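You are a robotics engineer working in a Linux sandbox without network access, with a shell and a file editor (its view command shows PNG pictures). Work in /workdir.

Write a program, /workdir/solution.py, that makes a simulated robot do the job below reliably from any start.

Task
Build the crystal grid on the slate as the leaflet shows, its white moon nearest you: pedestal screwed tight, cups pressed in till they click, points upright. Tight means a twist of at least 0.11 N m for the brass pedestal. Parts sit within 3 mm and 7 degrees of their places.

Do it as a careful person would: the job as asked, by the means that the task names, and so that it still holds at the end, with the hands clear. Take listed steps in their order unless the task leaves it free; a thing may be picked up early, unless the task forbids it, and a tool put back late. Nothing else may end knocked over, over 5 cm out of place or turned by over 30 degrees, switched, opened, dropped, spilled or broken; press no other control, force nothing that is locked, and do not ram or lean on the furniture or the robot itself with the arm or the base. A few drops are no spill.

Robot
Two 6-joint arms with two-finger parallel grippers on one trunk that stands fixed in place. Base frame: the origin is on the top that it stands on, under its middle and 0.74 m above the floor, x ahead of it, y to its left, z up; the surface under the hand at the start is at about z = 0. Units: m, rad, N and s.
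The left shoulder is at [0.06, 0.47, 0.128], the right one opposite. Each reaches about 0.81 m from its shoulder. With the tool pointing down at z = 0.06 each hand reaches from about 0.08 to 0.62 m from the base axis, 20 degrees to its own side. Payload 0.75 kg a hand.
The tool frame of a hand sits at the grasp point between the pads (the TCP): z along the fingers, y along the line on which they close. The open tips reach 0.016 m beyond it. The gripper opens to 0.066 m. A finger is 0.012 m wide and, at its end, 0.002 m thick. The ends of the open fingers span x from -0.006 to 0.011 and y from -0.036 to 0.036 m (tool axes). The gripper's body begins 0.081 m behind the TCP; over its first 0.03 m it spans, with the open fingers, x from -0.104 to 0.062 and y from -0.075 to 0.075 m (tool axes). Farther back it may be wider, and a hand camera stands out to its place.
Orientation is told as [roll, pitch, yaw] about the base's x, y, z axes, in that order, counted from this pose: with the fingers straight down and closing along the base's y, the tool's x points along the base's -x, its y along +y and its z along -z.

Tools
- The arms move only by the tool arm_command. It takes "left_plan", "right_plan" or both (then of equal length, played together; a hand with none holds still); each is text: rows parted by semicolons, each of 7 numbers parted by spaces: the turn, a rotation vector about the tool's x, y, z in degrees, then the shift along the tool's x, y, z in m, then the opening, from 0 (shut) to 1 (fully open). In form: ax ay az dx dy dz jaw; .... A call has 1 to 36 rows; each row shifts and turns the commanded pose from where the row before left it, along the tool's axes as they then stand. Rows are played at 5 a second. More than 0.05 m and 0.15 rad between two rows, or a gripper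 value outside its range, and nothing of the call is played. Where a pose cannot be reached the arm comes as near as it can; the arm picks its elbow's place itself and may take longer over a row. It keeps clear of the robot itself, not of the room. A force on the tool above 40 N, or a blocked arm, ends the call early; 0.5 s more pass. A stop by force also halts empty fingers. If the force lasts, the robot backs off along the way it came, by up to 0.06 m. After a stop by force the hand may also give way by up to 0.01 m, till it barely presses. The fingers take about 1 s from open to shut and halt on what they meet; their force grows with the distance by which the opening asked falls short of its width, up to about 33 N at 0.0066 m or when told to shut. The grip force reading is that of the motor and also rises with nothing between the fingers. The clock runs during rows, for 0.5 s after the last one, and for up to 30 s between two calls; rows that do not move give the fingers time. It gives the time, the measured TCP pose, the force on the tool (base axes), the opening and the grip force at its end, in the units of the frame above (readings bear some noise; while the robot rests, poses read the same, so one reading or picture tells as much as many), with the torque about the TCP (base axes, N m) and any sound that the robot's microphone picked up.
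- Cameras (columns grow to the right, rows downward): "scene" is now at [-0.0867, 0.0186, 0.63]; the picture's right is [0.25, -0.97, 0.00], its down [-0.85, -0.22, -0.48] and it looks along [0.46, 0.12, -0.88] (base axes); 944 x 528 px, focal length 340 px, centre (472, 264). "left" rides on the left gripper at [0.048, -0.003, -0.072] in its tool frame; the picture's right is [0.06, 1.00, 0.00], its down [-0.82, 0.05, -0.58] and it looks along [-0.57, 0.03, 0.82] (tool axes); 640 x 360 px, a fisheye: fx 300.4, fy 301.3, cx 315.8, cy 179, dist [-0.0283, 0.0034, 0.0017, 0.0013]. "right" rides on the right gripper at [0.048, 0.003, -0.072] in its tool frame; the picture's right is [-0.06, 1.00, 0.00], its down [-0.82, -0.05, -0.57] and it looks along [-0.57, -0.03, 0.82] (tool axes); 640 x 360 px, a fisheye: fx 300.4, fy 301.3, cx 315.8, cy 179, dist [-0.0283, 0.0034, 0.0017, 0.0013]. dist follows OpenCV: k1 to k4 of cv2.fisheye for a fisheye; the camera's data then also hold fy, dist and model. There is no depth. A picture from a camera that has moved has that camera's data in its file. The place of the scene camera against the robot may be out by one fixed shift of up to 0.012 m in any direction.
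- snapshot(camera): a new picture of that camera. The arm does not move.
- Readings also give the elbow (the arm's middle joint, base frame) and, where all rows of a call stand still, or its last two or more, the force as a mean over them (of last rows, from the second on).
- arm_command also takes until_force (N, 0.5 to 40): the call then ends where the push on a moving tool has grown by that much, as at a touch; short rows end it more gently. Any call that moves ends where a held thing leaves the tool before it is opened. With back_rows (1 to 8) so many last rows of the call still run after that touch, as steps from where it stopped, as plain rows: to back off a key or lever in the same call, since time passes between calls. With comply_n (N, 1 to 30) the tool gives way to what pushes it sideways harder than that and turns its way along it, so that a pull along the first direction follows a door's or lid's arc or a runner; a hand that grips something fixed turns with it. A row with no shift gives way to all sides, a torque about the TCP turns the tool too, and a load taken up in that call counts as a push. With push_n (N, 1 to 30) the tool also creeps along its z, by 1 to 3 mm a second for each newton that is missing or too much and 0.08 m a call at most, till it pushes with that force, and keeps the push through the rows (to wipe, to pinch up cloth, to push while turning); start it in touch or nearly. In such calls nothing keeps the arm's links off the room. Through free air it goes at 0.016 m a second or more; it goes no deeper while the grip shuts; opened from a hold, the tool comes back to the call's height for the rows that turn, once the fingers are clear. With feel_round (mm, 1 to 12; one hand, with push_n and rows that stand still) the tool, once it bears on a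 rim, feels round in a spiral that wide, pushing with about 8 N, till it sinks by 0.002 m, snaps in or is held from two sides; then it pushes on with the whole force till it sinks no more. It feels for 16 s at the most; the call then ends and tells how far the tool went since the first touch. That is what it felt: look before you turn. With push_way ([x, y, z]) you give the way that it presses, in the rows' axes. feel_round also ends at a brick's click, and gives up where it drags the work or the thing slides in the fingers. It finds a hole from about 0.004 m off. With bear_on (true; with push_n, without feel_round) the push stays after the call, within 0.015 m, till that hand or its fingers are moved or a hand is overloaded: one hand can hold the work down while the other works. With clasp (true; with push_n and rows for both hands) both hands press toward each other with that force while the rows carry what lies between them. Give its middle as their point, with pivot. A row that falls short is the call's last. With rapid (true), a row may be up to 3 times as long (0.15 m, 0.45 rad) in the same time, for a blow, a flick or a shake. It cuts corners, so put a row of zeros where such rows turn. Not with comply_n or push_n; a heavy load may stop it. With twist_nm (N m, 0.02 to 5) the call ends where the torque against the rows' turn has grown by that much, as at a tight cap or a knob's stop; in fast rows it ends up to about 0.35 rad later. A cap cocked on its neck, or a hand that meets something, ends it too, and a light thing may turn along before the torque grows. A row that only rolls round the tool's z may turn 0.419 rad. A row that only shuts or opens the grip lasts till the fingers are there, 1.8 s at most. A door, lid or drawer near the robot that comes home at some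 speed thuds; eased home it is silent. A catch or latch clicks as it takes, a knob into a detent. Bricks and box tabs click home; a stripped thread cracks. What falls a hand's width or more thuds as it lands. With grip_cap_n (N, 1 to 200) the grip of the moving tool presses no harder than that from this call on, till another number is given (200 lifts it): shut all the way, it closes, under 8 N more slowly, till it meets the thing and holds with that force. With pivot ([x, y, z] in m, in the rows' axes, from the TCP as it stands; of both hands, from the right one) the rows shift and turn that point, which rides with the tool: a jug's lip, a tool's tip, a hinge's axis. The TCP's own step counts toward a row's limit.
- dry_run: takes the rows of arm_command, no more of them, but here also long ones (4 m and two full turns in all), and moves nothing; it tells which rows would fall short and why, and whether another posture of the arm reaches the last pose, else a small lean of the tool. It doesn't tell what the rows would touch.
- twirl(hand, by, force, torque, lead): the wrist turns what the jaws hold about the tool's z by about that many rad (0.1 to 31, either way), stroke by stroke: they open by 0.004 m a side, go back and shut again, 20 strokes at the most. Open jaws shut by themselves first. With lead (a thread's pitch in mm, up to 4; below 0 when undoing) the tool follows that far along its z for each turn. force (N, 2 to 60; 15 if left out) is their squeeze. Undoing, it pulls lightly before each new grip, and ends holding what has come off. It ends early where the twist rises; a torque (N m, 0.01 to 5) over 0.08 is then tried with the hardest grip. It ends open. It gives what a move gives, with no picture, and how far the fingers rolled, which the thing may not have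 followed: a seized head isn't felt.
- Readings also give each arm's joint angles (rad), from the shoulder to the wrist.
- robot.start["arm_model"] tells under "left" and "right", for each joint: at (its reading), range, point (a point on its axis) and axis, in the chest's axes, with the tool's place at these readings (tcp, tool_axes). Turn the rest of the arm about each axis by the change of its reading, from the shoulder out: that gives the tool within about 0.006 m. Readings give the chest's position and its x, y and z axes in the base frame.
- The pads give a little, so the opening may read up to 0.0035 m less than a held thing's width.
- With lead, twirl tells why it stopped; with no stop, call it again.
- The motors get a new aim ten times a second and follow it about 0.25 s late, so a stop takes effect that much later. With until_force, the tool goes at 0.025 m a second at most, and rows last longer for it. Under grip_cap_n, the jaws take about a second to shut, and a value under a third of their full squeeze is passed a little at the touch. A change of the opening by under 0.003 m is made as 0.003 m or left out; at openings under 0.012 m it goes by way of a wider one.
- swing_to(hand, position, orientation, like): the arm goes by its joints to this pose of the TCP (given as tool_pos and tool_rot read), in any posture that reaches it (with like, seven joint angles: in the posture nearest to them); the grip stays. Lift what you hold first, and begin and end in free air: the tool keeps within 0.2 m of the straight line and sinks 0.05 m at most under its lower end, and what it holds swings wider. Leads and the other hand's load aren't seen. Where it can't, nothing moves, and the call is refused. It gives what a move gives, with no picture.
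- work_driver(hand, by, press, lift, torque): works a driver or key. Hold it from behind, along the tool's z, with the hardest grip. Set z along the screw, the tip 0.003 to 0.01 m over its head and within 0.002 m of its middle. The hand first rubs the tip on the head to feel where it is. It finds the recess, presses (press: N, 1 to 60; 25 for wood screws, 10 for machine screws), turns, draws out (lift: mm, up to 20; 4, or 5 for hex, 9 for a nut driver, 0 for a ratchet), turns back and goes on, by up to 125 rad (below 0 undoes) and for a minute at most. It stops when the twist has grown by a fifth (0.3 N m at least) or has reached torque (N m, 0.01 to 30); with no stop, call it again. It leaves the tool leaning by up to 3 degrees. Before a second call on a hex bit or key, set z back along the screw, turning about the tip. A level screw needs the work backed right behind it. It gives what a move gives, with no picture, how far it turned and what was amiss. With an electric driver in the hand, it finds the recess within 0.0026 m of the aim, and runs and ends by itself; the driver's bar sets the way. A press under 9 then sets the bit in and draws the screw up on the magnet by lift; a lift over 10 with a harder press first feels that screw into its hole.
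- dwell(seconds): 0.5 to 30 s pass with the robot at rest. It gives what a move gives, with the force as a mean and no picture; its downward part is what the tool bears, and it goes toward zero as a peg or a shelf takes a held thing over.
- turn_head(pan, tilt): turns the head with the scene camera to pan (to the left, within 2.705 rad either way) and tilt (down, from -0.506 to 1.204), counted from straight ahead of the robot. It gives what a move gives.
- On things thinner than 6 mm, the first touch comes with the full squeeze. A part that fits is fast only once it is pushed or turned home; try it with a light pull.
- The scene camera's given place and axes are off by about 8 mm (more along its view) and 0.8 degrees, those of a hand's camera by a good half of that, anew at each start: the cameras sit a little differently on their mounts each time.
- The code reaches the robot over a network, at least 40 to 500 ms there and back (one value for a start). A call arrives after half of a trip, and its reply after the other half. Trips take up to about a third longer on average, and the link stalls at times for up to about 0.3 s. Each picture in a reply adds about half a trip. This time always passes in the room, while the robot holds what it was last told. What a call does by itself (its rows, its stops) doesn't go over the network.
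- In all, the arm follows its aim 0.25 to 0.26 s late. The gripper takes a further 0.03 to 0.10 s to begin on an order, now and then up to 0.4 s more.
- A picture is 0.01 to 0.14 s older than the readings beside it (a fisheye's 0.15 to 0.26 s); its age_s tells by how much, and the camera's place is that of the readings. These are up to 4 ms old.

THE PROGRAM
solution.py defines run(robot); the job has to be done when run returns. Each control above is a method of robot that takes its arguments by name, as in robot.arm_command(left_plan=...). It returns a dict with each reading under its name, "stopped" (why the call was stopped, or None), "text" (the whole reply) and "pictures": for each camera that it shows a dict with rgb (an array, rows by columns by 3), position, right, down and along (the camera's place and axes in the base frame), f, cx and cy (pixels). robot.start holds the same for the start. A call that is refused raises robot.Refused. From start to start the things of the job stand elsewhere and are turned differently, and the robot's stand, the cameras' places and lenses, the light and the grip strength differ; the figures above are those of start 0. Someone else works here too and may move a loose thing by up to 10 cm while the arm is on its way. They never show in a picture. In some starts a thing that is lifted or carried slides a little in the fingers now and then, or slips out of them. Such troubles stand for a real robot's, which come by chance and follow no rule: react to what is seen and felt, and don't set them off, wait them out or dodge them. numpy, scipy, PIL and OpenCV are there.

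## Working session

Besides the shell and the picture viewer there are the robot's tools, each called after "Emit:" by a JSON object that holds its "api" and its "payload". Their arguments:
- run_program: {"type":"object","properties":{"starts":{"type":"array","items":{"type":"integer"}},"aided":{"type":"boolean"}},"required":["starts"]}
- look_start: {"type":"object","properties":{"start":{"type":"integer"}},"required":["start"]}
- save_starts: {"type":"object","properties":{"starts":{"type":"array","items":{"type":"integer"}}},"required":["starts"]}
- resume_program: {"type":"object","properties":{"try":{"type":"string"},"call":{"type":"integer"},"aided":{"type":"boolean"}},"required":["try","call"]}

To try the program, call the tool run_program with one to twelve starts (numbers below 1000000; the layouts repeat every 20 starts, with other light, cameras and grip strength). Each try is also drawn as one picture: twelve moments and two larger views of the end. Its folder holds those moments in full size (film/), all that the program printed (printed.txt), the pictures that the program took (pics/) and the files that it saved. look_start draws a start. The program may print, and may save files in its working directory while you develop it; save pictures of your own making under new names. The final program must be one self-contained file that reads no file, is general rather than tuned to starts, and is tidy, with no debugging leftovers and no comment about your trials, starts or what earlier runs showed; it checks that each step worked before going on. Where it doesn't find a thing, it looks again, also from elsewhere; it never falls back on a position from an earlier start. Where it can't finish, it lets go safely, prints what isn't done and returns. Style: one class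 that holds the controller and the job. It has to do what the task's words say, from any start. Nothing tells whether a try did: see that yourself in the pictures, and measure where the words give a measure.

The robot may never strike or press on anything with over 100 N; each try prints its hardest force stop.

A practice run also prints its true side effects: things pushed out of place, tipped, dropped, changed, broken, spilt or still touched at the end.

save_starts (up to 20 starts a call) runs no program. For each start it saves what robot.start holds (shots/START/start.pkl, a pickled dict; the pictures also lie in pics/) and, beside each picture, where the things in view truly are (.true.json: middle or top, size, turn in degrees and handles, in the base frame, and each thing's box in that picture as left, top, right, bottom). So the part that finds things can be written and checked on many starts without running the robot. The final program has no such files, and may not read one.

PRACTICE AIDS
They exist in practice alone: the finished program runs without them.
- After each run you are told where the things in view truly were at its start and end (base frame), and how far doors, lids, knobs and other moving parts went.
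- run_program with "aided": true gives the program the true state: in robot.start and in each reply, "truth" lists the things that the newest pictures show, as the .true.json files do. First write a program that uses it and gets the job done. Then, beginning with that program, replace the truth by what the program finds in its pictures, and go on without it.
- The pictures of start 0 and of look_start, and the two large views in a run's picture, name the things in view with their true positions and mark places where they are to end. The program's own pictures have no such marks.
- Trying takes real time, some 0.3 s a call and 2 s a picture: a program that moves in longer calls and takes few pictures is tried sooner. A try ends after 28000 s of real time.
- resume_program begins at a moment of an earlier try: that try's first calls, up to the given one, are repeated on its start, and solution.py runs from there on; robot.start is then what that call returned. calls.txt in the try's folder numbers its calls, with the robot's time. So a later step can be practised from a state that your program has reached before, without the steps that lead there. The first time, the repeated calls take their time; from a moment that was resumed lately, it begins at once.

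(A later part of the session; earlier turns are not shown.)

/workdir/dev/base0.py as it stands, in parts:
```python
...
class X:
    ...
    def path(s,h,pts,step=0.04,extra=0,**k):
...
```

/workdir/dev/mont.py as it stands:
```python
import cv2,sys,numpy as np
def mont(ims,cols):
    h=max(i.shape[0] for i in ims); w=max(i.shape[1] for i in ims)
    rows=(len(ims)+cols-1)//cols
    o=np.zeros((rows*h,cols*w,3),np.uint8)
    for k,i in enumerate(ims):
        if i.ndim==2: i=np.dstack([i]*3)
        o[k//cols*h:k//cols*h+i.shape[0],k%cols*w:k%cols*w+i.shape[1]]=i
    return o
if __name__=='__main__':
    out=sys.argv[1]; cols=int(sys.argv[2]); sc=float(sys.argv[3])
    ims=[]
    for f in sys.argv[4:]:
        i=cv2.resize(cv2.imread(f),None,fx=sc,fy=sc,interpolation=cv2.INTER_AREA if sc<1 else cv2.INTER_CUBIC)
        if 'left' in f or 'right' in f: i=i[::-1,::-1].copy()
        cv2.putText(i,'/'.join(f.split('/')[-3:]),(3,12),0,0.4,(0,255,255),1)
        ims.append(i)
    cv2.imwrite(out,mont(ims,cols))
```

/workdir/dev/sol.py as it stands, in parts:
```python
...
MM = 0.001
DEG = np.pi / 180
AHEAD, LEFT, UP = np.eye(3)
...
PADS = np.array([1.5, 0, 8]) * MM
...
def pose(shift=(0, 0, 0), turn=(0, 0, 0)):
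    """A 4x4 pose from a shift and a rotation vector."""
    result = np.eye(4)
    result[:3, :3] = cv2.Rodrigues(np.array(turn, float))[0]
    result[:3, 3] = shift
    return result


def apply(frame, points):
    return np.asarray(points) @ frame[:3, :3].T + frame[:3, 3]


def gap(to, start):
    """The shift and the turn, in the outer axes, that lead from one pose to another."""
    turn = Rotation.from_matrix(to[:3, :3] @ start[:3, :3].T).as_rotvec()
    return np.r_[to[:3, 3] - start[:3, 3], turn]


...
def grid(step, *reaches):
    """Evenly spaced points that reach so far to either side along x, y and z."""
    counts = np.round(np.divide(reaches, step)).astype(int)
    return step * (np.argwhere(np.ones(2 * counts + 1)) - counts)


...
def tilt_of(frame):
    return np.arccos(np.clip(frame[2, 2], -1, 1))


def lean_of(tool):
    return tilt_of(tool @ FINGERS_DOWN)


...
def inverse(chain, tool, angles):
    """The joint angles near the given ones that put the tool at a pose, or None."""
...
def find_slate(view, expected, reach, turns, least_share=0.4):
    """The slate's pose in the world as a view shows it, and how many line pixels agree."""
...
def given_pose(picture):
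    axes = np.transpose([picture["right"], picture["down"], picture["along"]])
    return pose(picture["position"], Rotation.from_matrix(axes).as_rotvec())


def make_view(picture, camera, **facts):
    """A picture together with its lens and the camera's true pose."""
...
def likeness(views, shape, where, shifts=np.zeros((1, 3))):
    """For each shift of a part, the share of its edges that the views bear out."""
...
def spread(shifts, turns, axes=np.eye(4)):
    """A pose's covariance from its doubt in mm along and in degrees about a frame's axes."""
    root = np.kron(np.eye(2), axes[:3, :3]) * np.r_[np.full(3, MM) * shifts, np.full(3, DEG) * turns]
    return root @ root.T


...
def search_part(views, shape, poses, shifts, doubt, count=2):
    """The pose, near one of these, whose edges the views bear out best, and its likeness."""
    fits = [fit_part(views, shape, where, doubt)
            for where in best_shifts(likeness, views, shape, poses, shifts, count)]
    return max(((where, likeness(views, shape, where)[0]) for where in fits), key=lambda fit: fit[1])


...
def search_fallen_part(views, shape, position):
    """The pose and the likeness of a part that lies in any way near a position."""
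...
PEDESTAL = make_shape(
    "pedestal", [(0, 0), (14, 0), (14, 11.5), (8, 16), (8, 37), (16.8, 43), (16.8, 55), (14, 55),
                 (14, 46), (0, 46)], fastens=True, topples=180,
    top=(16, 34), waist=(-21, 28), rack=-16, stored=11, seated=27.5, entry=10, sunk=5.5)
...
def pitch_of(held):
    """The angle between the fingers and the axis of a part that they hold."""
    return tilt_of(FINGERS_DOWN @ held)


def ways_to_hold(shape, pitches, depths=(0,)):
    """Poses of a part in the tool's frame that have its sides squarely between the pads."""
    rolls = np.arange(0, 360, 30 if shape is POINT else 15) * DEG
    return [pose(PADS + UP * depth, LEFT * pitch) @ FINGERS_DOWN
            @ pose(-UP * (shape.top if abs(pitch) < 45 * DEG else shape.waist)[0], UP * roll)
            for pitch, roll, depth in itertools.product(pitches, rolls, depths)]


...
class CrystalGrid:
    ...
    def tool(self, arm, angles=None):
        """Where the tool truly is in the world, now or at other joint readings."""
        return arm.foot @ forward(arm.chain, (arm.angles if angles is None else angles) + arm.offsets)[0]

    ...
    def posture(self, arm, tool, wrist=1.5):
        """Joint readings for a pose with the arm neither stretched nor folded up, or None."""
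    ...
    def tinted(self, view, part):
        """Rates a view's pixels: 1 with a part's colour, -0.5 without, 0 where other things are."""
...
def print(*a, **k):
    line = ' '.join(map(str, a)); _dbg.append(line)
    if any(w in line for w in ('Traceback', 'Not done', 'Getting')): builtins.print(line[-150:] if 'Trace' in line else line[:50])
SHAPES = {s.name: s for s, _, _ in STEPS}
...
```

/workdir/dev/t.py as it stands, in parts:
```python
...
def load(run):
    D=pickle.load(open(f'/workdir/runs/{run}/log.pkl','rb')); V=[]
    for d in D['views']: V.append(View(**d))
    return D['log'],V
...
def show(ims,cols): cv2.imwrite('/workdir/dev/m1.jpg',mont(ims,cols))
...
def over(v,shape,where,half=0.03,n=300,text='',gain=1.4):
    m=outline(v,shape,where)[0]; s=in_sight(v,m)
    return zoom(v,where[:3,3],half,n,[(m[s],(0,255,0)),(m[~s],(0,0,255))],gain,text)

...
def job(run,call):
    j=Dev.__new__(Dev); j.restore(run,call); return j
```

```bash
cd /workdir; sed -n '1,/tight/p' runs/031_start201/dbg.txt | grep -v "spot" | cut -c1-210; echo; sed -n '/== brass ped/,/tight/p' runs/031_start204/dbg.txt | cut -c1-210; cat dev/hook.py dev/t.py
```

```text
1739 [214.4   5.3   7.9]
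leaflet [ 191.1 -200.   -26.8] [323.4 264.  246.9]
left 3505 [ 8.9 -5.5 -3.   0.2 -0.3  1.8] 0
left 3155 [-2.1  0.5  1.2 -0.5  0.7  0. ] 1
left 3845 [-4.6 -1.3  0.3 -0.6 -0.1  0. ] 4
left 3899 [ 0.4  0.2  0.1  0.  -0.1  0. ] 7
left 3050 [ 0.2 -0.2 -0.  -0.  -0.1 -0. ] 10
left 3041 [-0.3 -0.1  0.   0.1  0.1 -0. ] 16
left 1510 [-0.7 -0.6  0.3 -0.   0.  -0.1] 23
left 1450 [-0.7 -0.  -0.1  0.1  0.2 -0.1] 31
right 4096 [ 11.4 -22.    2.3  -3.4  -0.9  -1.2] 1
right 3291 [-4.8  1.7 -3.1  0.2  0.8 -0.3] 3
right 3941 [ 1.7  0.3  0.3  0.2  0.  -0.1] 5
right 4021 [-0.1  0.2  0.1 -0.1 -0.1  0.1] 12
right 3054 [-0.2  0.5 -0.1 -0.   0.1 -0. ] 18
right 3110 [-0.1 -0.   0.4 -0.   0.   0. ] 20
right 1850 [-0.  -0.1  0.6 -0.  -0.  -0.1] 29
right 1796 [-0.1  0.3  0.4  0.1 -0.1  0. ] 33
  slate [ 0. -0. -0.  0. -0. -0.] 1751
== brass pedestal 39
  choose 0.04 of 0.04 lean 0 yaw 7
  far  [-1.1  0.3 -0.   0.   0.1  0.1] 0.70 0.82
  choose 0.02 of 0.02 lean 0 yaw -2
  grip pitch 0 cost 0.00 
  near [ 0.3  0.  -0.4  0.1  0.3  0.1] 0.73
  46    94s at grasp [ 0.3  0.4 -0.5  0.1  0.   0.1] F [-1.7, 1.5, -2.6] 0.0 w 52.0 0.1
  47    95s gripped [ 0.7 -0.1 -0.   0.  -0.1 -0.2] F [-0.8, -0.6, 0.2] -0.01 w 31.5 23.8
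  choose 0.02 of 0.02 lean 0 yaw -3
  held [ -2.1   0.  -24. ] -> [-0.5 -0.  -0.8  0.6 -0.1  0. ] 0.60 | [-0.5 -0.  -0.9  0.6 -0.1  0. ] 0.60 w 31.5 
  slate [-0.1  0.2 -0.1 -0.1  0.   0. ] 2746
  56   107s lined up [ 0.5  0.2 11.8  0.  -0.   0.1] F [0.9, -1.8, -3.7] 0.06 w 31.5 24.1
  57   108s sink [ 0.4 -1.4  8.6 -0.5 -0.2 -0.1] F [1.1, -2.2, -0.2] -0.01 w 31.5 24.2
  58   110s sink [ 0.1 -0.7  7.  -0.2 -0.1  0.3] F [-1.2, 2.8, 2.0] -0.04 w 31.5 23.6
  59   111s sink [ 0.2 -0.9  6.9 -0.4 -0.2  0.3] F [-0.5, -0.1, 4.4] 0.06 w 31.5 24.2
  slate [ 0.2  0.2  0.2  0.1 -0.1  0. ] 2985
  95   151s stroke [ 0.4  0.6 -1.8  0.4 -0.1  0.3] F [0.9, 1.0, 2.4] 0.08 w 32.0 24.4
  slate [ 0.1  0.1 -0.1  0.  -0.1  0.1] 3073
 132   194s stroke [ 0.1  0.  -0.8 -0.  -0.   0.2] F [-1.6, 1.7, 3.6] 0.04 w 31.7 24.3
  slate [ 0.  -0.1 -0.   0.  -0.   0. ] 3078
 165   232s stroke [ 0.   0.  -0.9 -0.1  0.1  0.2] F [-0.3, 0.0, 6.5] 0.07 w 31.5 24.1
  slate [ 0.3 -0.6  0.1  0.1 -0.  -0. ] 3036
[0.06, 0.04, 0.08, 0.08, 0.08, 0.08, 0.07, 0.1, 0.11, 0.09, 0.1, 0.06, 0.05, 0.07, 0.07, 0.05, 0.09, 0.12, 0.05, 0.06, 0.11, 0.13, 0.07, 0.07, 0.08, 0.11, 0.18, 0.21, 0.29, 0.26] 0.08
 191   262s tight [-0.  -0.1 -2.3  0.   0.   0.8] F [-0.4, -0.5, 6.6] 0.26 w 32.0 24.6

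== brass pedestal 39
  choose 0.04 of 0.04 lean 0 yaw 7
  far  [-0.8  0.1 -0.  -0.   0.1 -0. ] 0.72 0.85
  choose 0.02 of 0.02 lean 0 yaw -3
  grip pitch 0 cost 0.00 
  near [-0.1  0.  -0.   0.1 -0.1 -0.1] 0.74
  47    87s at grasp [ 0.4  0.4 -0.7 -0.1 -0.   0.1] F [2.2, -1.6, -1.1] 0.02 w 52.1 0.0
  48    88s gripped [-0.7  0.5 -0.5  0.3 -0.  -0.1] F [1.4, -1.4, 0.0] -0.03 w 31.3 33.0
  choose 0.02 of 0.02 lean 0 yaw -4
  held [ -0.6   0.  -23.5] -> [-0.2  0.1 -0.2  0.2 -0.1  0. ] 0.65 | [-0.2  0.1 -0.2  0.2 -0.1  0. ] 0.65 w 31.3 
  slate [ 0.  -0.2  0.1 -0.1 -0.1  0. ] 2966
  56    98s lined up [ 0.  -0.1 12.4  0.   0.1 -0.2] F [-1.6, 3.4, -2.3] 0.04 w 31.3 33.2
  57    99s sink [ 0.9 -1.2  9.5 -0.1 -0.1  0.1] F [0.9, -0.3, 0.7] -0.02 w 31.3 33.3
  58   100s sink [ 0.7 -0.8  7.4 -0.1 -0.1  0. ] F [2.0, -5.2, 3.9] 0.07 w 31.3 32.9
  59   101s sink [ 0.7 -0.5  7.3 -0.3 -0.2  0. ] F [-0.4, -1.2, 6.1] 0.02 w 31.3 32.9
  60   104s rock [ 0.6 -0.3  7.1 -0.5 -0.1 -0.2] F [1.3, -4.6, 4.1] -0.08 w 31.3 33.0
  61   104s sink [ 0.8 -0.4  7.1 -0.5 -0.2  0.1] F [-1.7, 6.5, 8.2] 0.06 w 31.3 33.4
  62   107s rock [ 0.3  0.2  2.9  0.1  0.1 -0.1] F [1.7, -7.1, 0.5] -0.06 w 31.3 33.2
  slate [-0.3 -0.1  0.1 -0.   0.1  0.2] 3241
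 104   148s stroke [-0.  -0.4 -0.  -0.2 -0.   0.2] F [-0.9, 3.1, 5.5] 0.06 w 31.9 33.0
  slate [ 0.  -0.1  0.2  0.   0.   0.1] 3202
 140   186s stroke [ 0.  -0.  -1.9 -0.   0.   0.3] F [-0.9, 3.3, 4.6] 0.04 w 31.9 32.9
  slate [ 0.1 -0.7  0.1  0.   0.   0.1] 3270
 177   226s stroke [ 0.1 -0.1 -0.5 -0.2  0.   0.7] F [-0.1, 1.7, 7.8] 0.1 w 31.9 33.0
  slate [-0.  -1.   0.2  0.   0.   0.2] 3270
[0.1, 0.08, 0.1, 0.12, 0.1, 0.08, 0.05, 0.06, 0.09, 0.08, 0.05, 0.09, 0.1, 0.09, 0.12, 0.12, 0.17, 0.2, 0.17, 0.23, 0.18, 0.25, 0.24, 0.23, 0.26, 0.27, 0.27, 0.26, 0.27, 0.32] 0.09
 209   258s tight [-0.   0.  -1.2 -0.1  0.   1. ] F [-2.1, 5.6, 3.4] 0.32 w 31.9 33.5

import pickle, time, traceback, io, builtins
np.set_printoptions(precision=1, suppress=True, linewidth=200)
U = np.array([1e3] * 3 + [180 / np.pi] * 3)
RESUME = None
_dbg = []
def print(*a, **k):
    line = ' '.join(map(str, a)); _dbg.append(line)
    if any(w in line for w in ('Traceback', 'Not done', 'Getting')): builtins.print(line[-150:] if 'Trace' in line else line[:50])
SHAPES = {s.name: s for s, _, _ in STEPS}
def dumps(x):
    f = io.BytesIO()
    class P(pickle.Pickler):
        def persistent_id(self, o): return o.name if isinstance(o, SimpleNamespace) and hasattr(o, 'skin') else None
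    P(f).dump(x); return f.getvalue()
def loads(b):
    class P(pickle.Unpickler):
        def persistent_load(self, n): return SHAPES[n]
    return P(io.BytesIO(b)).load()
class Dev(CrystalGrid):
    def __init__(self, robot):
        self.log = []; self.views = []
        if RESUME is None: return super().__init__(robot)
        self.restore(*RESUME); self.robot = robot; self.readings.update(robot.start)
    def restore(self, run, call, D=None):
        D = D or pickle.load(open(f'/workdir/runs/{run}/log.pkl', 'rb')); self.log = D['log'][:call]; self.views = []
        CrystalGrid.__init__(self, SimpleNamespace(start=pickle.load(open('/workdir/shots/0/start.pkl', 'rb'))))
        for e in self.log: self.readings.update(e['o'])
        old = loads(D['log'][call]['before'] if call < len(D['log']) and 'before' in D['log'][call] else D['last'] if 'last' in D else self.log[-1]['state'])
        for n, a in self.arms.items(): old['arms'][n] = SimpleNamespace(**{**vars(a), **vars(old['arms'][n])})
        for p, q in zip(old.get('parts', []), self.parts): vars(p).update({**vars(q), **vars(p)})
        vars(self).update(old); vars(self).update(D.get('big', {}))
    def call(self, control, **k):
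        before = dumps(self.state())
        o = super().call(control, **k)
        self.log.append(dict(control=control, k=k, o={a: b for a, b in o.items() if a != 'pictures'}, before=before))
        ex = [l for l in o['text'].split('\n') if not l.startswith(('left_', 'right_', 'chest', 'clock', 'head pan', 'taken', 'left joints', 'right joints'))]
        if ex or o.get('stopped'): print('  [%d]' % len(self.log), control, ex)
        return o
    def state(self): return {a: b for a, b in vars(self).items() if a not in ('robot', 'log', 'views', 'readings', 'fixtures', 'leaflet')}
    def look(self, arm=None):
        v = super().look(arm)
        self.views.append(dict(call=len(self.log), name=arm.name if arm else 'scene',
            png=cv2.imencode('.png', v.rgb.astype(np.uint8))[1], **{a: b for a, b in vars(v).items() if np.size(b) < 1000}))
        return v
    def say(self, t, arm, g):
        r, n = self.readings, arm.name
        print('%4d %5.0fs' % (len(self.log), r['clock']), t, gap(self.tool(arm), g) * U, 'F', r[n + '_force'], r[n + '_ft_torque'][2], 'w %.1f' % (self.width(arm) * 1e3), r[n + '_grasp_force'])
    def tag(self, **k):
        if self.views: self.views[-1].update(k, part=getattr(self, 'now', None))
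    def truth(self, name): return [t for t in self.readings.get('truth', []) if name in t['name']]
    def save(self): pickle.dump(dict(log=self.log, views=self.views, last=dumps(self.state()), big=dict(fixtures=self.fixtures, leaflet=self.leaflet)), open('log.pkl', 'wb'))
def run(robot):
    job = Dev(robot)
    try: experiment(job)
    except BaseException: print(traceback.format_exc())
    finally:
        job.save(); open('dbg.txt', 'w').write('\n'.join(_dbg) + '\n')
DROPS = {}
def _play(self, arm, aims):
    f = getattr(self, 'drop_now', None)
    if f is None or not arm.part: return CrystalGrid.play(self, arm, aims)
    self.drop_now = None
    real = self.call; n = [0]
    def call(control, **k):
        key = arm.name + '_plan'; rows = k[key].split('; '); cut = int(f * len(rows))
        rows = [r if i < cut else r.rsplit(' ', 1)[0] + ' %.3f' % ((self.width(arm) + 9 * MM) / FULL_OPENING) for i, r in enumerate(rows)]
        del self.call
        return real(control, **{key: '; '.join(rows)})
    print('DROP', arm.part.name, '%.2f' % f, len(self.log))
    self.call = call
    CrystalGrid.play(self, arm, aims)
    CrystalGrid.play(self, arm, [arm.aim])
def _travel(self, arm, goal, **k):
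    if arm.part and DROPS.get(arm.part.name):
        if not getattr(arm.part, 'dropped', False):
            self.drop_now = DROPS[arm.part.name].pop(0); arm.part.dropped = True
    return CrystalGrid.travel(self, arm, goal, **k)
Dev.play, Dev.travel = _play, _travel
def only(j, n):
    """work till n more parts are done"""
    goal = sum(p.done for p in j.parts) + n; nxt = CrystalGrid.next_part
    Dev.next_part = lambda s: None if sum(p.done for p in s.parts) >= goal else nxt(s)
    j.install_all()
import sys,pickle; sys.path.insert(0,'/workdir/dev')
from sol import *
import sol
from mont import mont
np.set_printoptions(precision=2,suppress=True,linewidth=200)
U=np.array([1e3]*3+[180/np.pi]*3)
def load(run):
    D=pickle.load(open(f'/workdir/runs/{run}/log.pkl','rb')); V=[]
    for d in D['views']: V.append(View(**d))
    return D['log'],V
class View(SimpleNamespace):
    def __getattr__(s,k):
        if k=='rgb': s.rgb=cv2.imdecode(s.png,1).astype(np.float32); return s.rgb
        if k=='contrast': s.contrast=contrast_of(s.rgb); return s.contrast
        raise AttributeError(k)
def zoom(v,p,half,n=400,pts=(),gain=1.4,text=''):
    a=unit(np.array(p)-v.pose[:3,3]); r=unit(np.cross(a,v.pose[:3,1]*(1 if v.bend is not None else -1))); d=np.cross(a,r); g=np.linspace(-half,half,n)
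    P=p+g[None,:,None]*r+g[:,None,None]*d; uv=to_pixels(v,P).astype(np.float32)
    im=np.clip(cv2.remap(v.rgb,uv[...,0],uv[...,1],cv2.INTER_CUBIC)*gain,0,255).astype(np.uint8)[...,::-1].copy()
    for Q,c in pts:
        w=np.array(Q).reshape(-1,3)-v.pose[:3,3]; w=w/(w@a)[:,None]*norm(p-v.pose[:3,3])
        for x,y in zip(w@r,w@d): cv2.circle(im,(int((x/half+1)/2*(n-1)*16),int((y/half+1)/2*(n-1)*16)),14,c,-1,cv2.LINE_AA,4)
    cv2.putText(im,text,(2,11),0,0.38,(0,255,255),1)
    return im
def show(ims,cols): cv2.imwrite('/workdir/dev/m1.jpg',mont(ims,cols))
def side(v,p,hw,z0,z1,k=8,gain=1.4):
    a=unit((np.array(p)-v.pose[:3,3])*[1,1,0]); r=np.cross(a,UP)
    P=np.array(p)+np.arange(-hw,hw,1/k)[None,:,None]*MM*r+np.arange(z1,z0,-1/k)[:,None,None]*MM*UP; uv=to_pixels(v,P).astype(np.float32)
    im=np.clip(cv2.remap(v.rgb,uv[...,0],uv[...,1],cv2.INTER_CUBIC)*gain,0,255).astype(np.uint8)[...,::-1].copy()
    im[::3,::5*k]=(0,255,0); im[::5*k,::3]=(0,255,0); im[z1*k,:]=255; im[:,hw*k]=255
    return im

W = lambda x, y, z: np.array([x - 0.218, y + 0.0005, z - 0.025])
def over(v,shape,where,half=0.03,n=300,text='',gain=1.4):
    m=outline(v,shape,where)[0]; s=in_sight(v,m)
    return zoom(v,where[:3,3],half,n,[(m[s],(0,255,0)),(m[~s],(0,0,255))],gain,text)

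from builtins import print
sol.print=print
np.set_printoptions(precision=1)
def job(run,call):
    j=Dev.__new__(Dev); j.restore(run,call); return j
```

```bash
cd /workdir/dev && cat > f27.py <<'E'
import glob,re,sys,numpy as np,collections
R=collections.defaultdict(list)
for d in sorted(sum([glob.glob('../runs/'+p+'_*') for p in sys.argv[1:]],[])):
    try: L=open(d+'/dbg.txt').read().split('\n')
    except: continue
    cur=None;held=''
    for l in L:
        if l.startswith('=='): kind=l.split()[2]
        if l.startswith('  held'): held=l
        if ' lined up' in l: cur=[]; R[kind].append((d[8:],cur,held))
        m=re.search(r's (lined up|sink|rock) \[([^\]]*)\] F \[([^\]]*)\]',l)
        if m: cur.append((m[1][0],np.array(m[2].split(),float),float(m[3].split(',')[2])))
for k,v in R.items():
    end=np.array([c[-1][1][2] for _,c,_ in v]); rocks=np.array([sum(x[0]=='r' for x in c) for _,c,_ in v])
    print(k,len(v),'rocks',np.bincount(rocks),'end height hist',np.bincount(np.clip(end,0,12).astype(int)))
for n,c,h in R['pedestal'][-48:]:
    print(n[:3],n[9:],' '.join('%s(%.1f,%.1f)%.1f'%(x[0],*x[1][:3]) for x in c))
E
python3 f27.py '02[0-9]' 031
```

```text
pedestal 44 rocks [23 11  5  5] end height hist [ 0  0  5 15 10  8  2  0  1  2  1]
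cup 228 rocks [181  38   7   2] end height hist [ 0 37 75 61 38  1 16]
point 204 rocks [147  51   6] end height hist [42 70 51 37  2  2]
ball 199 rocks [199] end height hist [23 74 44 38 18  2]
amethyst 33 rocks [33] end height hist [17 13  3]
024 10 l(0.2,0.2)12.7 s(-0.0,0.8)10.1 s(-0.1,0.8)10.1 r(-0.9,-0.1)10.2 s(-0.9,0.1)10.1 r(-1.8,0.0)10.0 s(-3.0,0.7)9.3 r(-2.5,1.6)9.4 s(-2.4,1.4)9.5
024 10 l(0.1,0.3)14.0 s(0.3,-0.4)10.3 s(0.3,-0.4)10.1 r(0.2,-0.9)10.2 s(0.1,-0.7)10.3 r(0.4,-0.4)10.3 s(0.4,-0.3)10.3 r(0.5,-0.3)10.3 s(0.6,-0.2)10.2
024 10 l(-0.0,-0.2)12.2 s(0.1,-0.7)9.6 s(0.2,-0.6)9.5 r(0.6,-0.3)9.5 s(0.4,0.4)9.2 r(0.4,1.4)8.9 s(0.0,1.5)8.7 r(0.3,1.3)8.7 s(-0.1,1.3)8.6
024 10 l(-0.5,0.0)13.2 s(-1.0,0.6)9.9 s(-0.9,0.7)9.9 r(-0.2,1.1)9.8 s(-0.2,1.1)9.7 r(-0.1,1.2)9.7 s(-0.1,0.9)9.7 r(0.1,1.3)9.6 s(0.0,1.9)9.3
024 10 l(-0.2,-0.5)11.3 s(-0.6,-0.4)8.0 s(-0.1,-0.2)4.6
024 11 l(-0.7,1.1)11.5 s(-0.8,0.2)8.1 s(-0.2,0.3)7.0 s(0.4,0.4)4.5
024 12 l(-0.0,0.6)10.8 s(0.4,-0.6)8.4 s(0.4,-1.0)7.8 r(0.1,-0.3)7.7 s(0.2,-0.5)7.0 r(0.4,-1.0)7.3 s(0.4,-1.2)6.9 r(0.7,-1.6)3.9
024 13 l(0.2,1.2)12.6 s(-0.4,1.3)10.0 s(-0.4,0.9)8.5 s(-0.2,0.9)7.3 s(-0.1,1.3)7.1 r(-0.4,0.3)5.0
024 14 l(-0.9,-0.9)11.9 s(-1.4,0.2)8.4 s(-1.6,0.7)6.1 s(-1.7,0.7)5.8
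024 14 l(-0.6,0.5)12.7 s(-0.1,-0.1)9.9 s(0.2,-0.8)8.3 s(0.3,-1.1)7.7 r(0.4,-0.9)7.4 s(0.3,-1.9)7.1 r(0.2,-0.3)3.1
024 6 l(0.1,0.2)11.8 s(0.9,0.7)8.7 s(0.4,0.8)7.3 s(0.3,0.8)7.2 r(-0.4,0.9)5.6 s(-0.3,0.2)2.7
024 7 l(-0.8,0.2)11.3 s(0.0,-1.2)9.6 s(0.3,-1.6)8.8 r(0.1,-1.1)8.3 s(0.6,-1.7)7.5 r(0.1,-1.5)6.0 s(0.3,-0.3)3.0
024 8 l(0.3,0.4)12.4 s(-0.2,-0.5)9.4 s(0.3,-1.2)8.1 s(0.4,-1.0)7.7 r(-0.5,0.2)6.3 s(0.0,0.1)2.7
024 9 l(0.4,-0.2)12.6 s(-0.1,-0.2)8.9 s(-0.0,0.6)4.9
026 13 l(0.5,-0.1)11.7 s(0.1,0.7)7.4 s(-0.2,0.3)3.2
026 15 l(0.1,0.4)11.7 s(-0.5,-0.2)7.0 s(0.4,-0.1)3.0
026 16 l(0.0,0.6)12.3 s(0.6,1.1)8.6 s(0.7,1.2)7.5 s(0.6,1.6)7.2 r(0.1,0.1)3.0
026 17 l(0.1,0.6)12.9 s(0.9,-0.9)11.3 s(0.7,-1.1)10.4 r(0.8,-0.5)9.0 s(1.1,-1.1)8.4 r(-0.2,-0.5)4.4
026 18 l(0.4,0.4)12.8 s(0.8,0.1)6.6 s(-0.1,-0.0)3.6
026 19 l(-0.5,0.1)11.5 s(-0.1,0.6)6.9 s(0.0,0.4)5.2
026 5 l(-0.0,0.5)11.5 s(0.2,-0.5)9.2 s(0.3,0.1)6.5 s(0.3,0.1)4.5
026 6 l(0.2,0.2)11.8 s(-0.1,-0.8)7.3 s(0.3,-0.7)3.9
027 0 l(0.0,0.3)11.7 s(0.2,-0.2)8.6 s(0.3,-0.8)7.3 s(0.3,-0.9)7.1 r(0.1,-0.3)6.8 s(0.3,-0.0)3.1
027 1 l(0.0,-0.5)12.9 s(-0.3,-0.7)11.7 s(-0.3,0.4)8.2 s(0.1,0.2)6.6 s(0.1,-0.3)6.1
027 2 l(0.2,-0.6)11.7 s(0.5,-0.5)9.2 s(0.6,-0.1)7.1 s(0.3,-0.2)5.5
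027 3 l(0.1,0.3)11.6 s(-0.3,0.7)8.9 s(0.0,0.5)7.1 s(-0.2,0.2)5.3
028 100 l(-0.2,0.3)11.3 s(-0.9,0.5)7.4 s(-0.5,-0.3)5.2
028 101 l(-0.2,-0.5)11.7 s(0.5,-1.1)10.9 r(-0.2,-0.3)9.0 s(0.3,-0.5)7.3 s(0.3,-0.5)5.3
028 102 l(0.2,0.5)11.3 s(0.7,0.2)9.0 s(0.4,-0.8)7.2 s(-0.1,-0.9)4.5
028 103 l(0.0,-0.3)10.9 s(0.1,0.3)5.9 s(-0.3,0.1)4.6
028 104 l(0.2,-0.3)10.9 s(0.4,-1.1)8.2 s(0.7,-1.8)7.3 r(-0.2,-0.5)5.9 s(0.2,-0.3)2.8
028 105 l(-0.2,-0.3)11.3 s(-0.8,0.0)8.7 s(-0.6,-0.5)7.3 s(-0.4,-0.3)6.8 r(-0.4,0.0)6.2 s(0.2,0.1)2.7
028 106 l(-0.2,0.5)11.9 s(0.1,-0.7)9.0 s(0.5,-1.1)8.2 r(0.1,0.1)6.5 s(0.2,-0.0)3.4
028 107 l(-0.1,-0.4)11.1 s(-0.1,-1.2)8.3 s(-0.2,-1.1)7.6 r(0.5,0.1)5.2
028 108 l(-0.5,0.1)11.0 s(0.0,-0.7)7.9 s(0.0,-0.2)3.1
028 109 l(-0.1,0.6)12.4 s(-0.1,-0.4)9.8 s(-0.3,-0.5)7.8 s(-0.1,-0.5)6.0 s(-0.1,-0.4)4.1
028 110 l(-0.5,-0.6)13.2 s(-1.1,-0.5)11.8 s(-0.3,0.1)10.8 r(-0.6,1.9)8.2 s(0.2,-0.2)7.2 r(0.6,0.2)7.3 s(0.5,-0.0)3.0
028 111 l(0.0,-0.4)11.9 s(-0.3,0.4)8.8 s(0.1,-0.2)7.3 s(0.0,-0.1)6.0 s(-0.1,-0.0)4.1
029 112 l(0.6,-0.9)11.7 s(0.6,0.2)6.5 s(0.1,0.4)3.1
029 113 l(0.8,-0.2)12.1 s(0.5,-0.5)11.2 r(0.3,-0.2)10.0 s(0.8,0.3)7.4 s(0.1,0.0)4.8
029 114 l(0.1,0.3)12.4 s(-0.2,-0.9)9.2 s(-0.5,-0.0)5.7 s(0.0,0.3)3.2
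029 115 l(-0.2,-0.3)11.6 s(0.3,-0.1)9.1 s(0.2,-0.0)7.7 s(0.3,0.3)5.8 s(0.1,-0.2)3.2
031 201 l(0.5,0.2)11.8 s(0.4,-1.4)8.6 s(0.1,-0.7)7.0 s(0.2,-0.9)6.9
031 204 l(0.0,-0.1)12.4 s(0.9,-1.2)9.5 s(0.7,-0.8)7.4 s(0.7,-0.5)7.3 r(0.6,-0.3)7.1 s(0.8,-0.4)7.1 r(0.3,0.2)2.9
```

```bash
cd /workdir/dev && cat ../runs/030_start201/pics/067_left.json; cat > f28.py <<'E'
from t import *
import json
j=job('031_start201',39); arm=j.arms['left']; part=j.parts[0]
def vw(n,w):
    b='../runs/030_start201/pics/%s_left'%n; p=json.load(open(b+'.json')); p['rgb']=cv2.imread(b+'.png')[...,::-1]
    t=given_pose(p)@inv(arm.given_mount)
    a=j.posture(arm,arm.foot@t); a=inverse(arm.chain,t,a); tool=j.tool(arm,a)
    return make_view(p,tool@arm.mount,grey=arm.grey,tool=tool,width=w)
V=[j.tinted(vw(n,0.066),part) for n in ('052','054','057')]
print('expected',part.where[:3,3]*1e3)
w,s=search_part(V[:1],PEDESTAL,[part.where],grid(1.2*MM,12*MM,12*MM,0),spread((3,3,.3),(.5,.5,5))); print('one',gap(w,np.eye(4))*U,s)
w3,s=search_fallen_part(V,PEDESTAL,w[:3,3]); print('three',gap(w3,np.eye(4))*U,tilt_of(w3)/DEG,s)
n=vw('060',0.046); wn,s=search_part(V+[n],PEDESTAL,[w3],grid(1.2*MM,4*MM,4*MM,4*MM),spread(3,5)); print('near',gap(wn,np.eye(4))*U,tilt_of(wn)/DEG,s,'lean',lean_of(n.tool)/DEG)
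ims=[over(v,PEDESTAL,wn,0.04,400) for v in V+[n]]
held=ways_to_hold(PEDESTAL,[0])[0]
for k in ('067','088'):
    v=vw(k,0.0315); print(k,'lean',lean_of(v.tool)/DEG,'slate',gap(find_slate(v,np.eye(4),0,0)[0],np.eye(4))*U)
    for d in (spread((2,.5,2),(.5,4,.5),v.tool),spread((2,2,2),(4,4,.5),v.tool)):
        w,s=search_part([v],PEDESTAL,[v.tool@held],grid(MM,3*MM,0,3*MM)@v.tool[:3,:3].T,d)
        h=inv(v.tool)@w; print(' ',gap(h,held)*U,'foot',apply(h,-27.5*MM*UP)*1e3,s); ims.append(over(v,PEDESTAL,w,0.035,400))
show(ims,4)
E
python3 f28.py
```

```text
{"position": [0.2006, 0.0369, 0.1804], "right": [0.9392, 0.3434, 0.0054], "down": [0.2961, -0.8178, 0.4935], "along": [0.1739, -0.4619, -0.8698], "f": 300.4, "cx": 315.8, "cy": 179.0, "fy": 301.3, "dist": [-0.0283, 0.0034, 0.0017, 0.0013], "model": "fisheye", "age_s": 0.238}expected [106. 230.  11.]
one [101.1 234.6  11.   -0.   -0.   -0. ] 0.09187958620421004
three [126.9 273.4  14.3   0.6  -0.8   0.8] 0.975850745189619 0.5681220029826067
near [128.9 274.5  11.    0.1   0.3   1.2] 0.3051572235604114 0.6931003134900268 lean 6.139712641826739
067 lean 6.175398501241 slate [-0.1  0.5 -0.2 -0.  -0.   0. ]
  [-0.1  0.3 -2.1 -0.3 -0.3 -0. ] foot [ 1.2  0.5 49.4] 0.37321363429371995
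  [ 0.   1.2 -2.1 -3.1  0.5  0. ] foot [ 1.8  2.7 49.3] 0.48843709801107105
088 lean 3.8057465659015137 slate [-0.2  0.3 -0.  -0.   0.   0. ]
  [ 0.8  0.3 -3.1 -0.5  0.3  0. ] foot [ 2.4  0.6 48.4] 0.3816951976210063
  [ 0.9  1.  -3.1 -2.6  1.   0. ] foot [ 2.9  2.2 48.3] 0.47463357037363596
```

View /workdir/dev/m1.jpg

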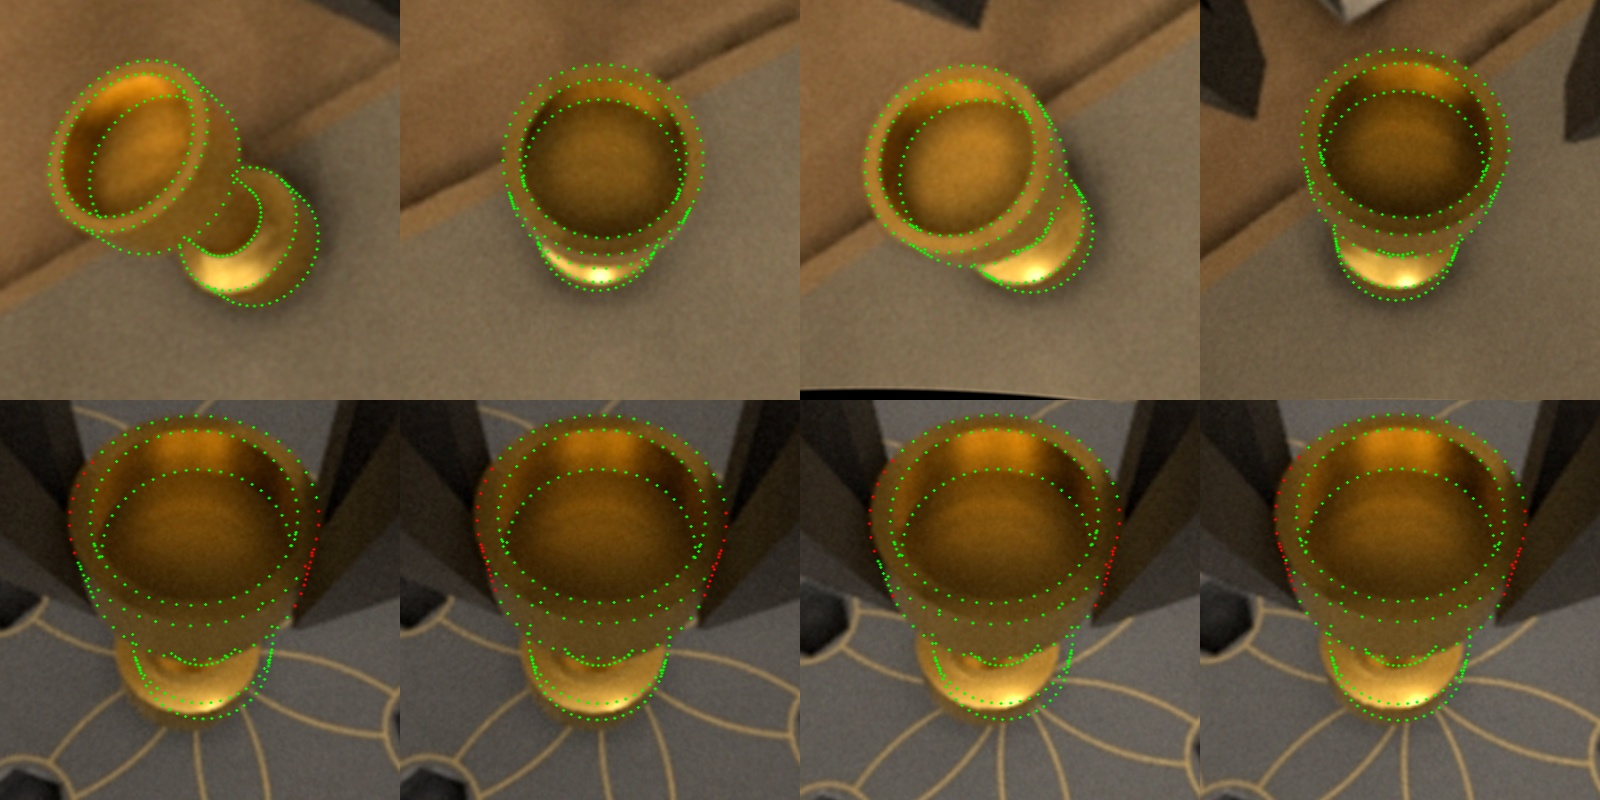

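```bash
cd /workdir/dev && cat > f29.py <<'E'
from t import *
import glob,collections,os
from multiprocessing import Pool
def one(d):
    if not os.path.exists(d+'/log.pkl'): return []
    L,V=load(d[8:]); out=[]; cnt=collections.Counter()
    for v in V:
        if getattr(v,'what',None)!='held': continue
        sh=SHAPES[v.part.split()[1]]; cnt[sh.name]+=1
        if sh.rolls or (sh is not PEDESTAL and cnt[sh.name]>3): continue
        w0=max((v.where,v.elsewhere),key=lambda w: likeness([v],sh,w)[0]*(1.2 if w is v.where else 1)); h0=inv(v.tool)@w0; s0=likeness([v],sh,w0)[0]
        P=[v.tool@pose(PADS,AHEAD*r*DEG)@pose(-PADS)@h0 for r in range(-8,9,2)]
        w,s=search_part([v],sh,P,grid(0.4*MM,0.8*MM,1.2*MM,0.8*MM)@v.tool[:3,:3].T,spread((2,1,2),(3,4,.5),v.tool),3)
        h=inv(v.tool)@w; f=-sh.height/2*UP
        out.append((sh.name,d[8:],v.call,pitch_of(h)/DEG,np.arcsin(h0[1,2])/DEG,np.arcsin(h[1,2])/DEG,s0,s,(apply(h,f)-apply(h0,f))*1e3,(apply(h,sh.top[0]*UP)-PADS)*1e3,v.width*1e3))
    return out
R=sum(Pool(2).map(one,sorted(glob.glob('../runs/02[4-9]_*')+glob.glob('../runs/031_*'))),[])
pickle.dump(R,open('f29.pkl','wb'))
for r in R:
    if r[0]=='pedestal': print(r[1],r[2],'pitch %.0f roll %.1f -> %.1f score %.2f -> %.2f'%r[3:8],'dfoot',r[8],'at',r[9],'%.1f'%r[10])
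for k in ('cup','point'):
    A=[r for r in R if r[0]==k]; p=[1,10,50,90,99]
    print(k,len(A),'roll',np.percentile([r[5] for r in A],p),'gain%',np.percentile([100*r[7]/r[6]-100 for r in A],p),'dy',np.percentile([r[8][1] for r in A],p),'dx',np.percentile([r[8][0] for r in A],p))
E
time python3 f29.py
```

```text
024_start10 68 pitch 91 roll -0.1 -> -0.0 score 0.44 -> 0.45 dfoot [-0.1  0.   0.2] at [-18.4   0.    0.6] 14.8
024_start10 72 pitch 91 roll -0.3 -> -0.3 score 0.44 -> 0.47 dfoot [0.  0.  0.1] at [-18.4  -0.2   0.8] 14.8
024_start10 84 pitch 13 roll -0.1 -> -0.9 score 0.41 -> 0.43 dfoot [-0.4  0.9  0.2] at [0.7 0.7 0.3] 32.4
024_start10 102 pitch 12 roll -0.4 -> -2.2 score 0.38 -> 0.39 dfoot [0.1 1.4 0.1] at [ 1.1  0.6 -0.9] 32.0
024_start10 119 pitch 14 roll -0.8 -> -4.4 score 0.36 -> 0.38 dfoot [-0.4  2.9 -0.3] at [ 1.   0.9 -0.9] 31.6
024_start10 133 pitch 15 roll -0.9 -> -6.0 score 0.40 -> 0.41 dfoot [-1.2  4.1 -0.4] at [ 1.   0.8 -1.6] 31.2
024_start10 168 pitch 0 roll 0.0 -> -0.0 score 0.63 -> 0.63 dfoot [-0.  0. -0.] at [0.2 0.3 0.3] 31.6
024_start11 67 pitch 1 roll 0.5 -> 0.6 score 0.62 -> 0.62 dfoot [-0.  -0.1  0. ] at [ 0.4  0.1 -0.1] 32.0
024_start12 49 pitch 0 roll 0.0 -> 0.0 score 0.62 -> 0.62 dfoot [-0. -0. -0.] at [-0.8  0.1 -1.6] 31.3
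024_start13 67 pitch 90 roll -0.1 -> -0.3 score 0.45 -> 0.45 dfoot [ 0.   0.  -0.1] at [-17.9  -0.2  -2.2] 15.0
024_start13 71 pitch 90 roll -0.2 -> -0.0 score 0.47 -> 0.49 dfoot [-0.2  0.   1. ] at [-18.2  -0.   -0.8] 14.7
024_start13 108 pitch 96 roll 0.1 -> 0.1 score 0.48 -> 0.49 dfoot [0.  0.  0.1] at [-17.8  -0.1   2.2] 15.0
024_start13 112 pitch 96 roll 0.0 -> -0.2 score 0.46 -> 0.47 dfoot [-0.   0.1  0.1] at [-17.9  -0.2   2.2] 15.0
024_start13 127 pitch 1 roll 0.1 -> 0.1 score 0.60 -> 0.60 dfoot [-0.  0.  0.] at [-0.3  0.   0.7] 31.4
024_start14 66 pitch 90 roll -0.1 -> -0.1 score 0.41 -> 0.43 dfoot [0.  0.  0.1] at [-18.1   0.1   0.9] 14.8
024_start14 70 pitch 90 roll 0.0 -> -0.0 score 0.42 -> 0.43 dfoot [-0.   0.   0.2] at [-18.1   0.2   0.9] 14.8
024_start14 85 pitch 16 roll 0.1 -> -2.4 score 0.49 -> 0.50 dfoot [0.3 2.2 0.1] at [ 0.8  0.9 -0.5] 32.2
024_start14 123 pitch 1 roll 0.3 -> 0.5 score 0.50 -> 0.51 dfoot [-0.  -0.2  0. ] at [-0.3  0.2 -0.5] 31.6
024_start6 94 pitch 102 roll -0.0 -> 0.5 score 0.48 -> 0.53 dfoot [-0.1 -0.   0.3] at [-17.6   0.6   4.1] 14.9
024_start6 98 pitch 102 roll -0.1 -> 0.7 score 0.46 -> 0.52 dfoot [-0.3  0.   0.8] at [-17.6   0.6   4.6] 14.9
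024_start6 112 pitch 7 roll -0.4 -> -0.7 score 0.66 -> 0.66 dfoot [0.  0.3 0. ] at [0.1 0.3 0.3] 31.7
024_start7 48 pitch 1 roll 0.3 -> 0.4 score 0.59 -> 0.59 dfoot [ 0.  -0.1  0. ] at [-0.5  0.2 -2.7] 31.4
024_start8 48 pitch 0 roll 0.1 -> 0.0 score 0.61 -> 0.61 dfoot [-0.  0. -0.] at [-1.5  0.1 -4.1] 29.7
024_start9 65 pitch 0 roll 0.1 -> 0.1 score 0.68 -> 0.68 dfoot [-0. -0. -0.] at [0.1 0.  0.4] 31.2
026_start13 48 pitch 1 roll 0.1 -> 0.0 score 0.64 -> 0.65 dfoot [-0.  0. -0.] at [-2.1  0.1 -2.6] 31.4
026_start15 49 pitch 0 roll 0.1 -> 0.2 score 0.63 -> 0.63 dfoot [-0. -0. -0.] at [ 0.2  0.1 -0.9] 31.4
026_start16 70 pitch 90 roll -0.6 -> -0.7 score 0.59 -> 0.62 dfoot [-0.   0.1  0.1] at [-37.1  -0.5  -0.7] 27.4
026_start16 74 pitch 91 roll -0.8 -> -0.8 score 0.55 -> 0.63 dfoot [-0.4  0.1  0.9] at [-37.1  -0.3  -0.3] 27.4
026_start16 86 pitch 0 roll -0.1 -> -0.1 score 0.69 -> 0.69 dfoot [0.  0.1 0. ] at [-0.3  0.2  0.2] 31.3
026_start17 48 pitch 0 roll -0.1 -> -0.1 score 0.65 -> 0.65 dfoot [ 0.  0. -0.] at [-0.4  0.2 -2. ] 31.3
026_start18 71 pitch 0 roll 0.2 -> 0.2 score 0.67 -> 0.67 dfoot [ 0. -0. -0.] at [-0.1  0.1 -0.6] 31.7
026_start19 50 pitch 0 roll 0.1 -> 0.1 score 0.60 -> 0.60 dfoot [-0. -0.  0.] at [-0.2  0.2 -0.7] 31.3
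026_start5 50 pitch 0 roll 0.1 -> 0.1 score 0.66 -> 0.66 dfoot [ 0. -0. -0.] at [ 0.8 -0.  -0.8] 31.2
026_start6 65 pitch 1 roll 1.0 -> 1.2 score 0.61 -> 0.60 dfoot [ 0.  -0.2 -0. ] at [ 0.7  0.3 -0.5] 32.0
027_start0 48 pitch 1 roll 0.6 -> 0.8 score 0.63 -> 0.63 dfoot [ 0.  -0.1 -0. ] at [-0.6 -0.1  0.2] 31.6
027_start1 48 pitch 0 roll 0.0 -> 0.0 score 0.68 -> 0.68 dfoot [-0. -0. -0.] at [-1.8  0.2 -3.3] 31.3
027_start2 48 pitch 0 roll -0.2 -> -0.3 score 0.54 -> 0.54 dfoot [-0.  0.  0.] at [-0.5  0.1 -1.5] 31.3
027_start3 48 pitch 1 roll 0.6 -> 0.8 score 0.57 -> 0.57 dfoot [ 0.  -0.2 -0. ] at [-0.7  0.1 -1.1] 31.2
028_start100 50 pitch 0 roll -0.0 -> 0.0 score 0.64 -> 0.64 dfoot [ 0. -0.  0.] at [-0.4 -0.  -0.7] 31.5
028_start101 51 pitch 1 roll 0.5 -> 0.6 score 0.61 -> 0.61 dfoot [ 0.  -0.1 -0. ] at [ 0.3  0.  -0.5] 31.3
028_start102 49 pitch 0 roll 0.1 -> 0.1 score 0.65 -> 0.66 dfoot [-0. -0.  0.] at [ 0.2 -0.  -0.6] 31.4
028_start103 48 pitch 2 roll -2.0 -> -2.5 score 0.66 -> 0.67 dfoot [ 0.   0.4 -0.1] at [-0.9  0.5 -4.2] 30.6
028_start104 50 pitch 0 roll -0.0 -> -0.0 score 0.66 -> 0.66 dfoot [-0.  0.  0.] at [-0.2  0.2  0.3] 31.3
028_start105 48 pitch 1 roll 0.6 -> 0.9 score 0.68 -> 0.68 dfoot [ 0.  -0.2 -0. ] at [ 0.8  0.1 -2.2] 31.2
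028_start106 49 pitch 0 roll -0.1 -> -0.2 score 0.59 -> 0.59 dfoot [0. 0. 0.] at [ 0.1  0.2 -1.1] 31.3
028_start107 49 pitch 1 roll 0.8 -> 1.0 score 0.65 -> 0.66 dfoot [-0.  -0.2 -0. ] at [ 0.   0.1 -1.1] 31.2
028_start108 48 pitch 0 roll 0.1 -> 0.1 score 0.67 -> 0.67 dfoot [-0. -0.  0.] at [-1.3  0.1 -1.6] 31.2
028_start109 48 pitch 1 roll -0.5 -> -0.6 score 0.60 -> 0.61 dfoot [-0.   0.1  0. ] at [-0.5 -0.1 -2. ] 31.1
028_start110 50 pitch 0 roll -0.0 -> -0.0 score 0.62 -> 0.63 dfoot [-0. -0.  0.] at [ 0.9 -0.   0.1] 31.2
028_start111 50 pitch 1 roll 0.7 -> 0.8 score 0.66 -> 0.67 dfoot [-0.  -0.1  0. ] at [-0.3  0.2 -0.9] 31.3
029_start112 48 pitch 1 roll -0.6 -> -0.7 score 0.67 -> 0.67 dfoot [ 0.   0.1 -0. ] at [ 0.   0.1 -3.3] 31.3
029_start113 48 pitch 0 roll 0.0 -> 0.0 score 0.67 -> 0.67 dfoot [-0. -0.  0.] at [ 0.   0.1 -1.5] 31.2
029_start114 51 pitch 0 roll 0.1 -> 0.2 score 0.65 -> 0.65 dfoot [-0. -0. -0.] at [-0.3  0.2 -2. ] 31.3
029_start115 48 pitch 0 roll -0.2 -> -0.2 score 0.62 -> 0.62 dfoot [ 0.  0. -0.] at [-1.   0.1 -2. ] 31.4
031_start201 50 pitch 1 roll 0.6 -> 0.7 score 0.60 -> 0.60 dfoot [ 0.  -0.1 -0. ] at [ 0.2  0.1 -0.9] 31.5
031_start204 51 pitch 0 roll 0.2 -> 0.3 score 0.65 -> 0.65 dfoot [-0. -0. -0.] at [-1.1  0.2 -0.7] 31.3
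cup 114 roll [-2.4 -0.7  0.2  1.   2.6] gain% [-1.   0.   0.4  2.9  8.3] dy [-0.8 -0.3 -0.   0.3  0.8] dx [-0.4 -0.2 -0.   0.   0.4]
point 105 roll [-89.5  -0.6  -0.1   0.4   0.9] gain% [-0.6 -0.2  0.3  1.2  3.9] dy [-0.2 -0.1  0.   0.1  0.5] dx [-0.2 -0.1 -0.   0.1  0.2]
real	0m44.787s
user	1m15.548s
sys	0m3.762s
```

```bash
cd /workdir/dev && cat > f30.py <<'E'
exec(open('f28.py').read().split("V=[j.tinted")[0])
W_=[]
for r,cs in (('024_start10',(84,102,119,133)),('024_start14',(85,)),('028_start103',(48,))):
    W_+=[v for v in load(r)[1] if v.call in cs]
for k in ('067','088'):
    v=vw(k,0.0315); v.held=ways_to_hold(PEDESTAL,[6*DEG])[0]; W_.append(v)
ims=[]; import time
for v in W_:
    t=time.time(); h=v.held; R=v.tool[:3,:3].T
    d=spread((2,2,2),(4,4,.5),v.tool)
    for it in range(2):
      for axis,angles,sh in ((LEFT,range(-30,31,6),grid(1.2*MM,12*MM,0,12*MM)),(AHEAD,range(-10,11,2),grid(0.6*MM,1.2*MM,3*MM,1.2*MM))):
        w,s=search_part([v],PEDESTAL,[v.tool@pose(PADS,axis*a*DEG)@pose(-PADS)@h for a in angles],sh@R,d,4); h=inv(v.tool)@w
        print('%.2f'%s,np.arcsin(h[:2,2])/DEG,apply(h,-27.5*MM*UP)*1e3,end=' | ')
    print((apply(h,16*MM*UP)-PADS)*1e3,'%.1fs'%(time.time()-t))
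    ims.append(over(v,PEDESTAL,w,0.035,400))
show(ims,4)
E
python3 f30.py
```

```text
0.45 [16.3 -1.6] [-10.    2.   49.7] | 0.46 [15.9 -3.6] [-9.6  3.7 49.6] | 0.45 [15.7 -3.6] [-9.5  3.7 49.7] | 0.45 [15.7 -3.6] [-9.5  3.6 49.7] | [ 0.8  0.9 -0.1] 1.8s
0.41 [19.  -1.3] [-11.5   1.5  47.5] | 0.44 [17.4 -7.8] [-10.5   7.   47.7] | 0.58 [ 1.7 -9.5] [ 2.   8.1 49.5] | 0.58 [ 1.7 -9.5] [ 2.   8.1 49.5] | [ 1.8  1.  -1.4] 1.8s
0.44 [17.  -2.9] [-10.1   3.1  48.2] | 0.44 [16.1 -3.3] [-9.5  3.4 48.6] | 0.44 [15.7 -4. ] [-9.3  4.  48.7] | 0.44 [16.  -4.7] [-9.5  4.6 48.6] | [ 0.9  1.  -1.1] 1.7s
0.41 [17.1 -2.2] [-9.8  2.2 47.4] | 0.42 [17.4 -6.9] [-10.4   6.1  47.3] | 0.58 [ 0.9 -7.2] [ 2.8  6.1 49. ] | 0.58 [ 0.9 -7.2] [ 2.8  6.1 49. ] | [ 2.   0.6 -2.2] 1.8s
0.50 [15.7 -1.6] [-9.5  2.  49.4] | 0.50 [15.5 -2.6] [-9.4  2.9 49.5] | 0.50 [15.5 -3.1] [-9.4  3.3 49.4] | 0.50 [15.6 -3.4] [-9.4  3.4 49.3] | [ 0.8  0.9 -0.5] 1.8s
0.67 [ 0.3 -2.5] [ 0.3  2.4 47.2] | 0.67 [ 0.3 -2.5] [ 0.3  2.5 47.2] | 0.67 [ 0.3 -2.5] [ 0.3  2.4 47.2] | 0.67 [ 0.3 -2.5] [ 0.4  2.5 47.2] | [-0.9  0.5 -4.2] 2.0s
0.60 [-2.8 -4.3] [ 4.6  3.7 47.9] | 0.60 [-2.8 -4.5] [ 4.6  3.9 47.9] | 0.60 [-2.8 -4.5] [ 4.6  3.9 47.9] | 0.60 [-2.8 -4.5] [ 4.6  3.9 47.9] | [ 1.   0.5 -3.4] 2.0s
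0.50 [-1.3 -2.8] [ 3.1  2.4 48.3] | 0.59 [-2.4 -4.8] [ 4.3  4.1 47.8] | 0.59 [-2.4 -4.8] [ 4.3  4.1 47.8] | 0.59 [-2.4 -4.8] [ 4.3  4.1 47.8] | [ 1.   0.5 -3.5] 2.0s
```

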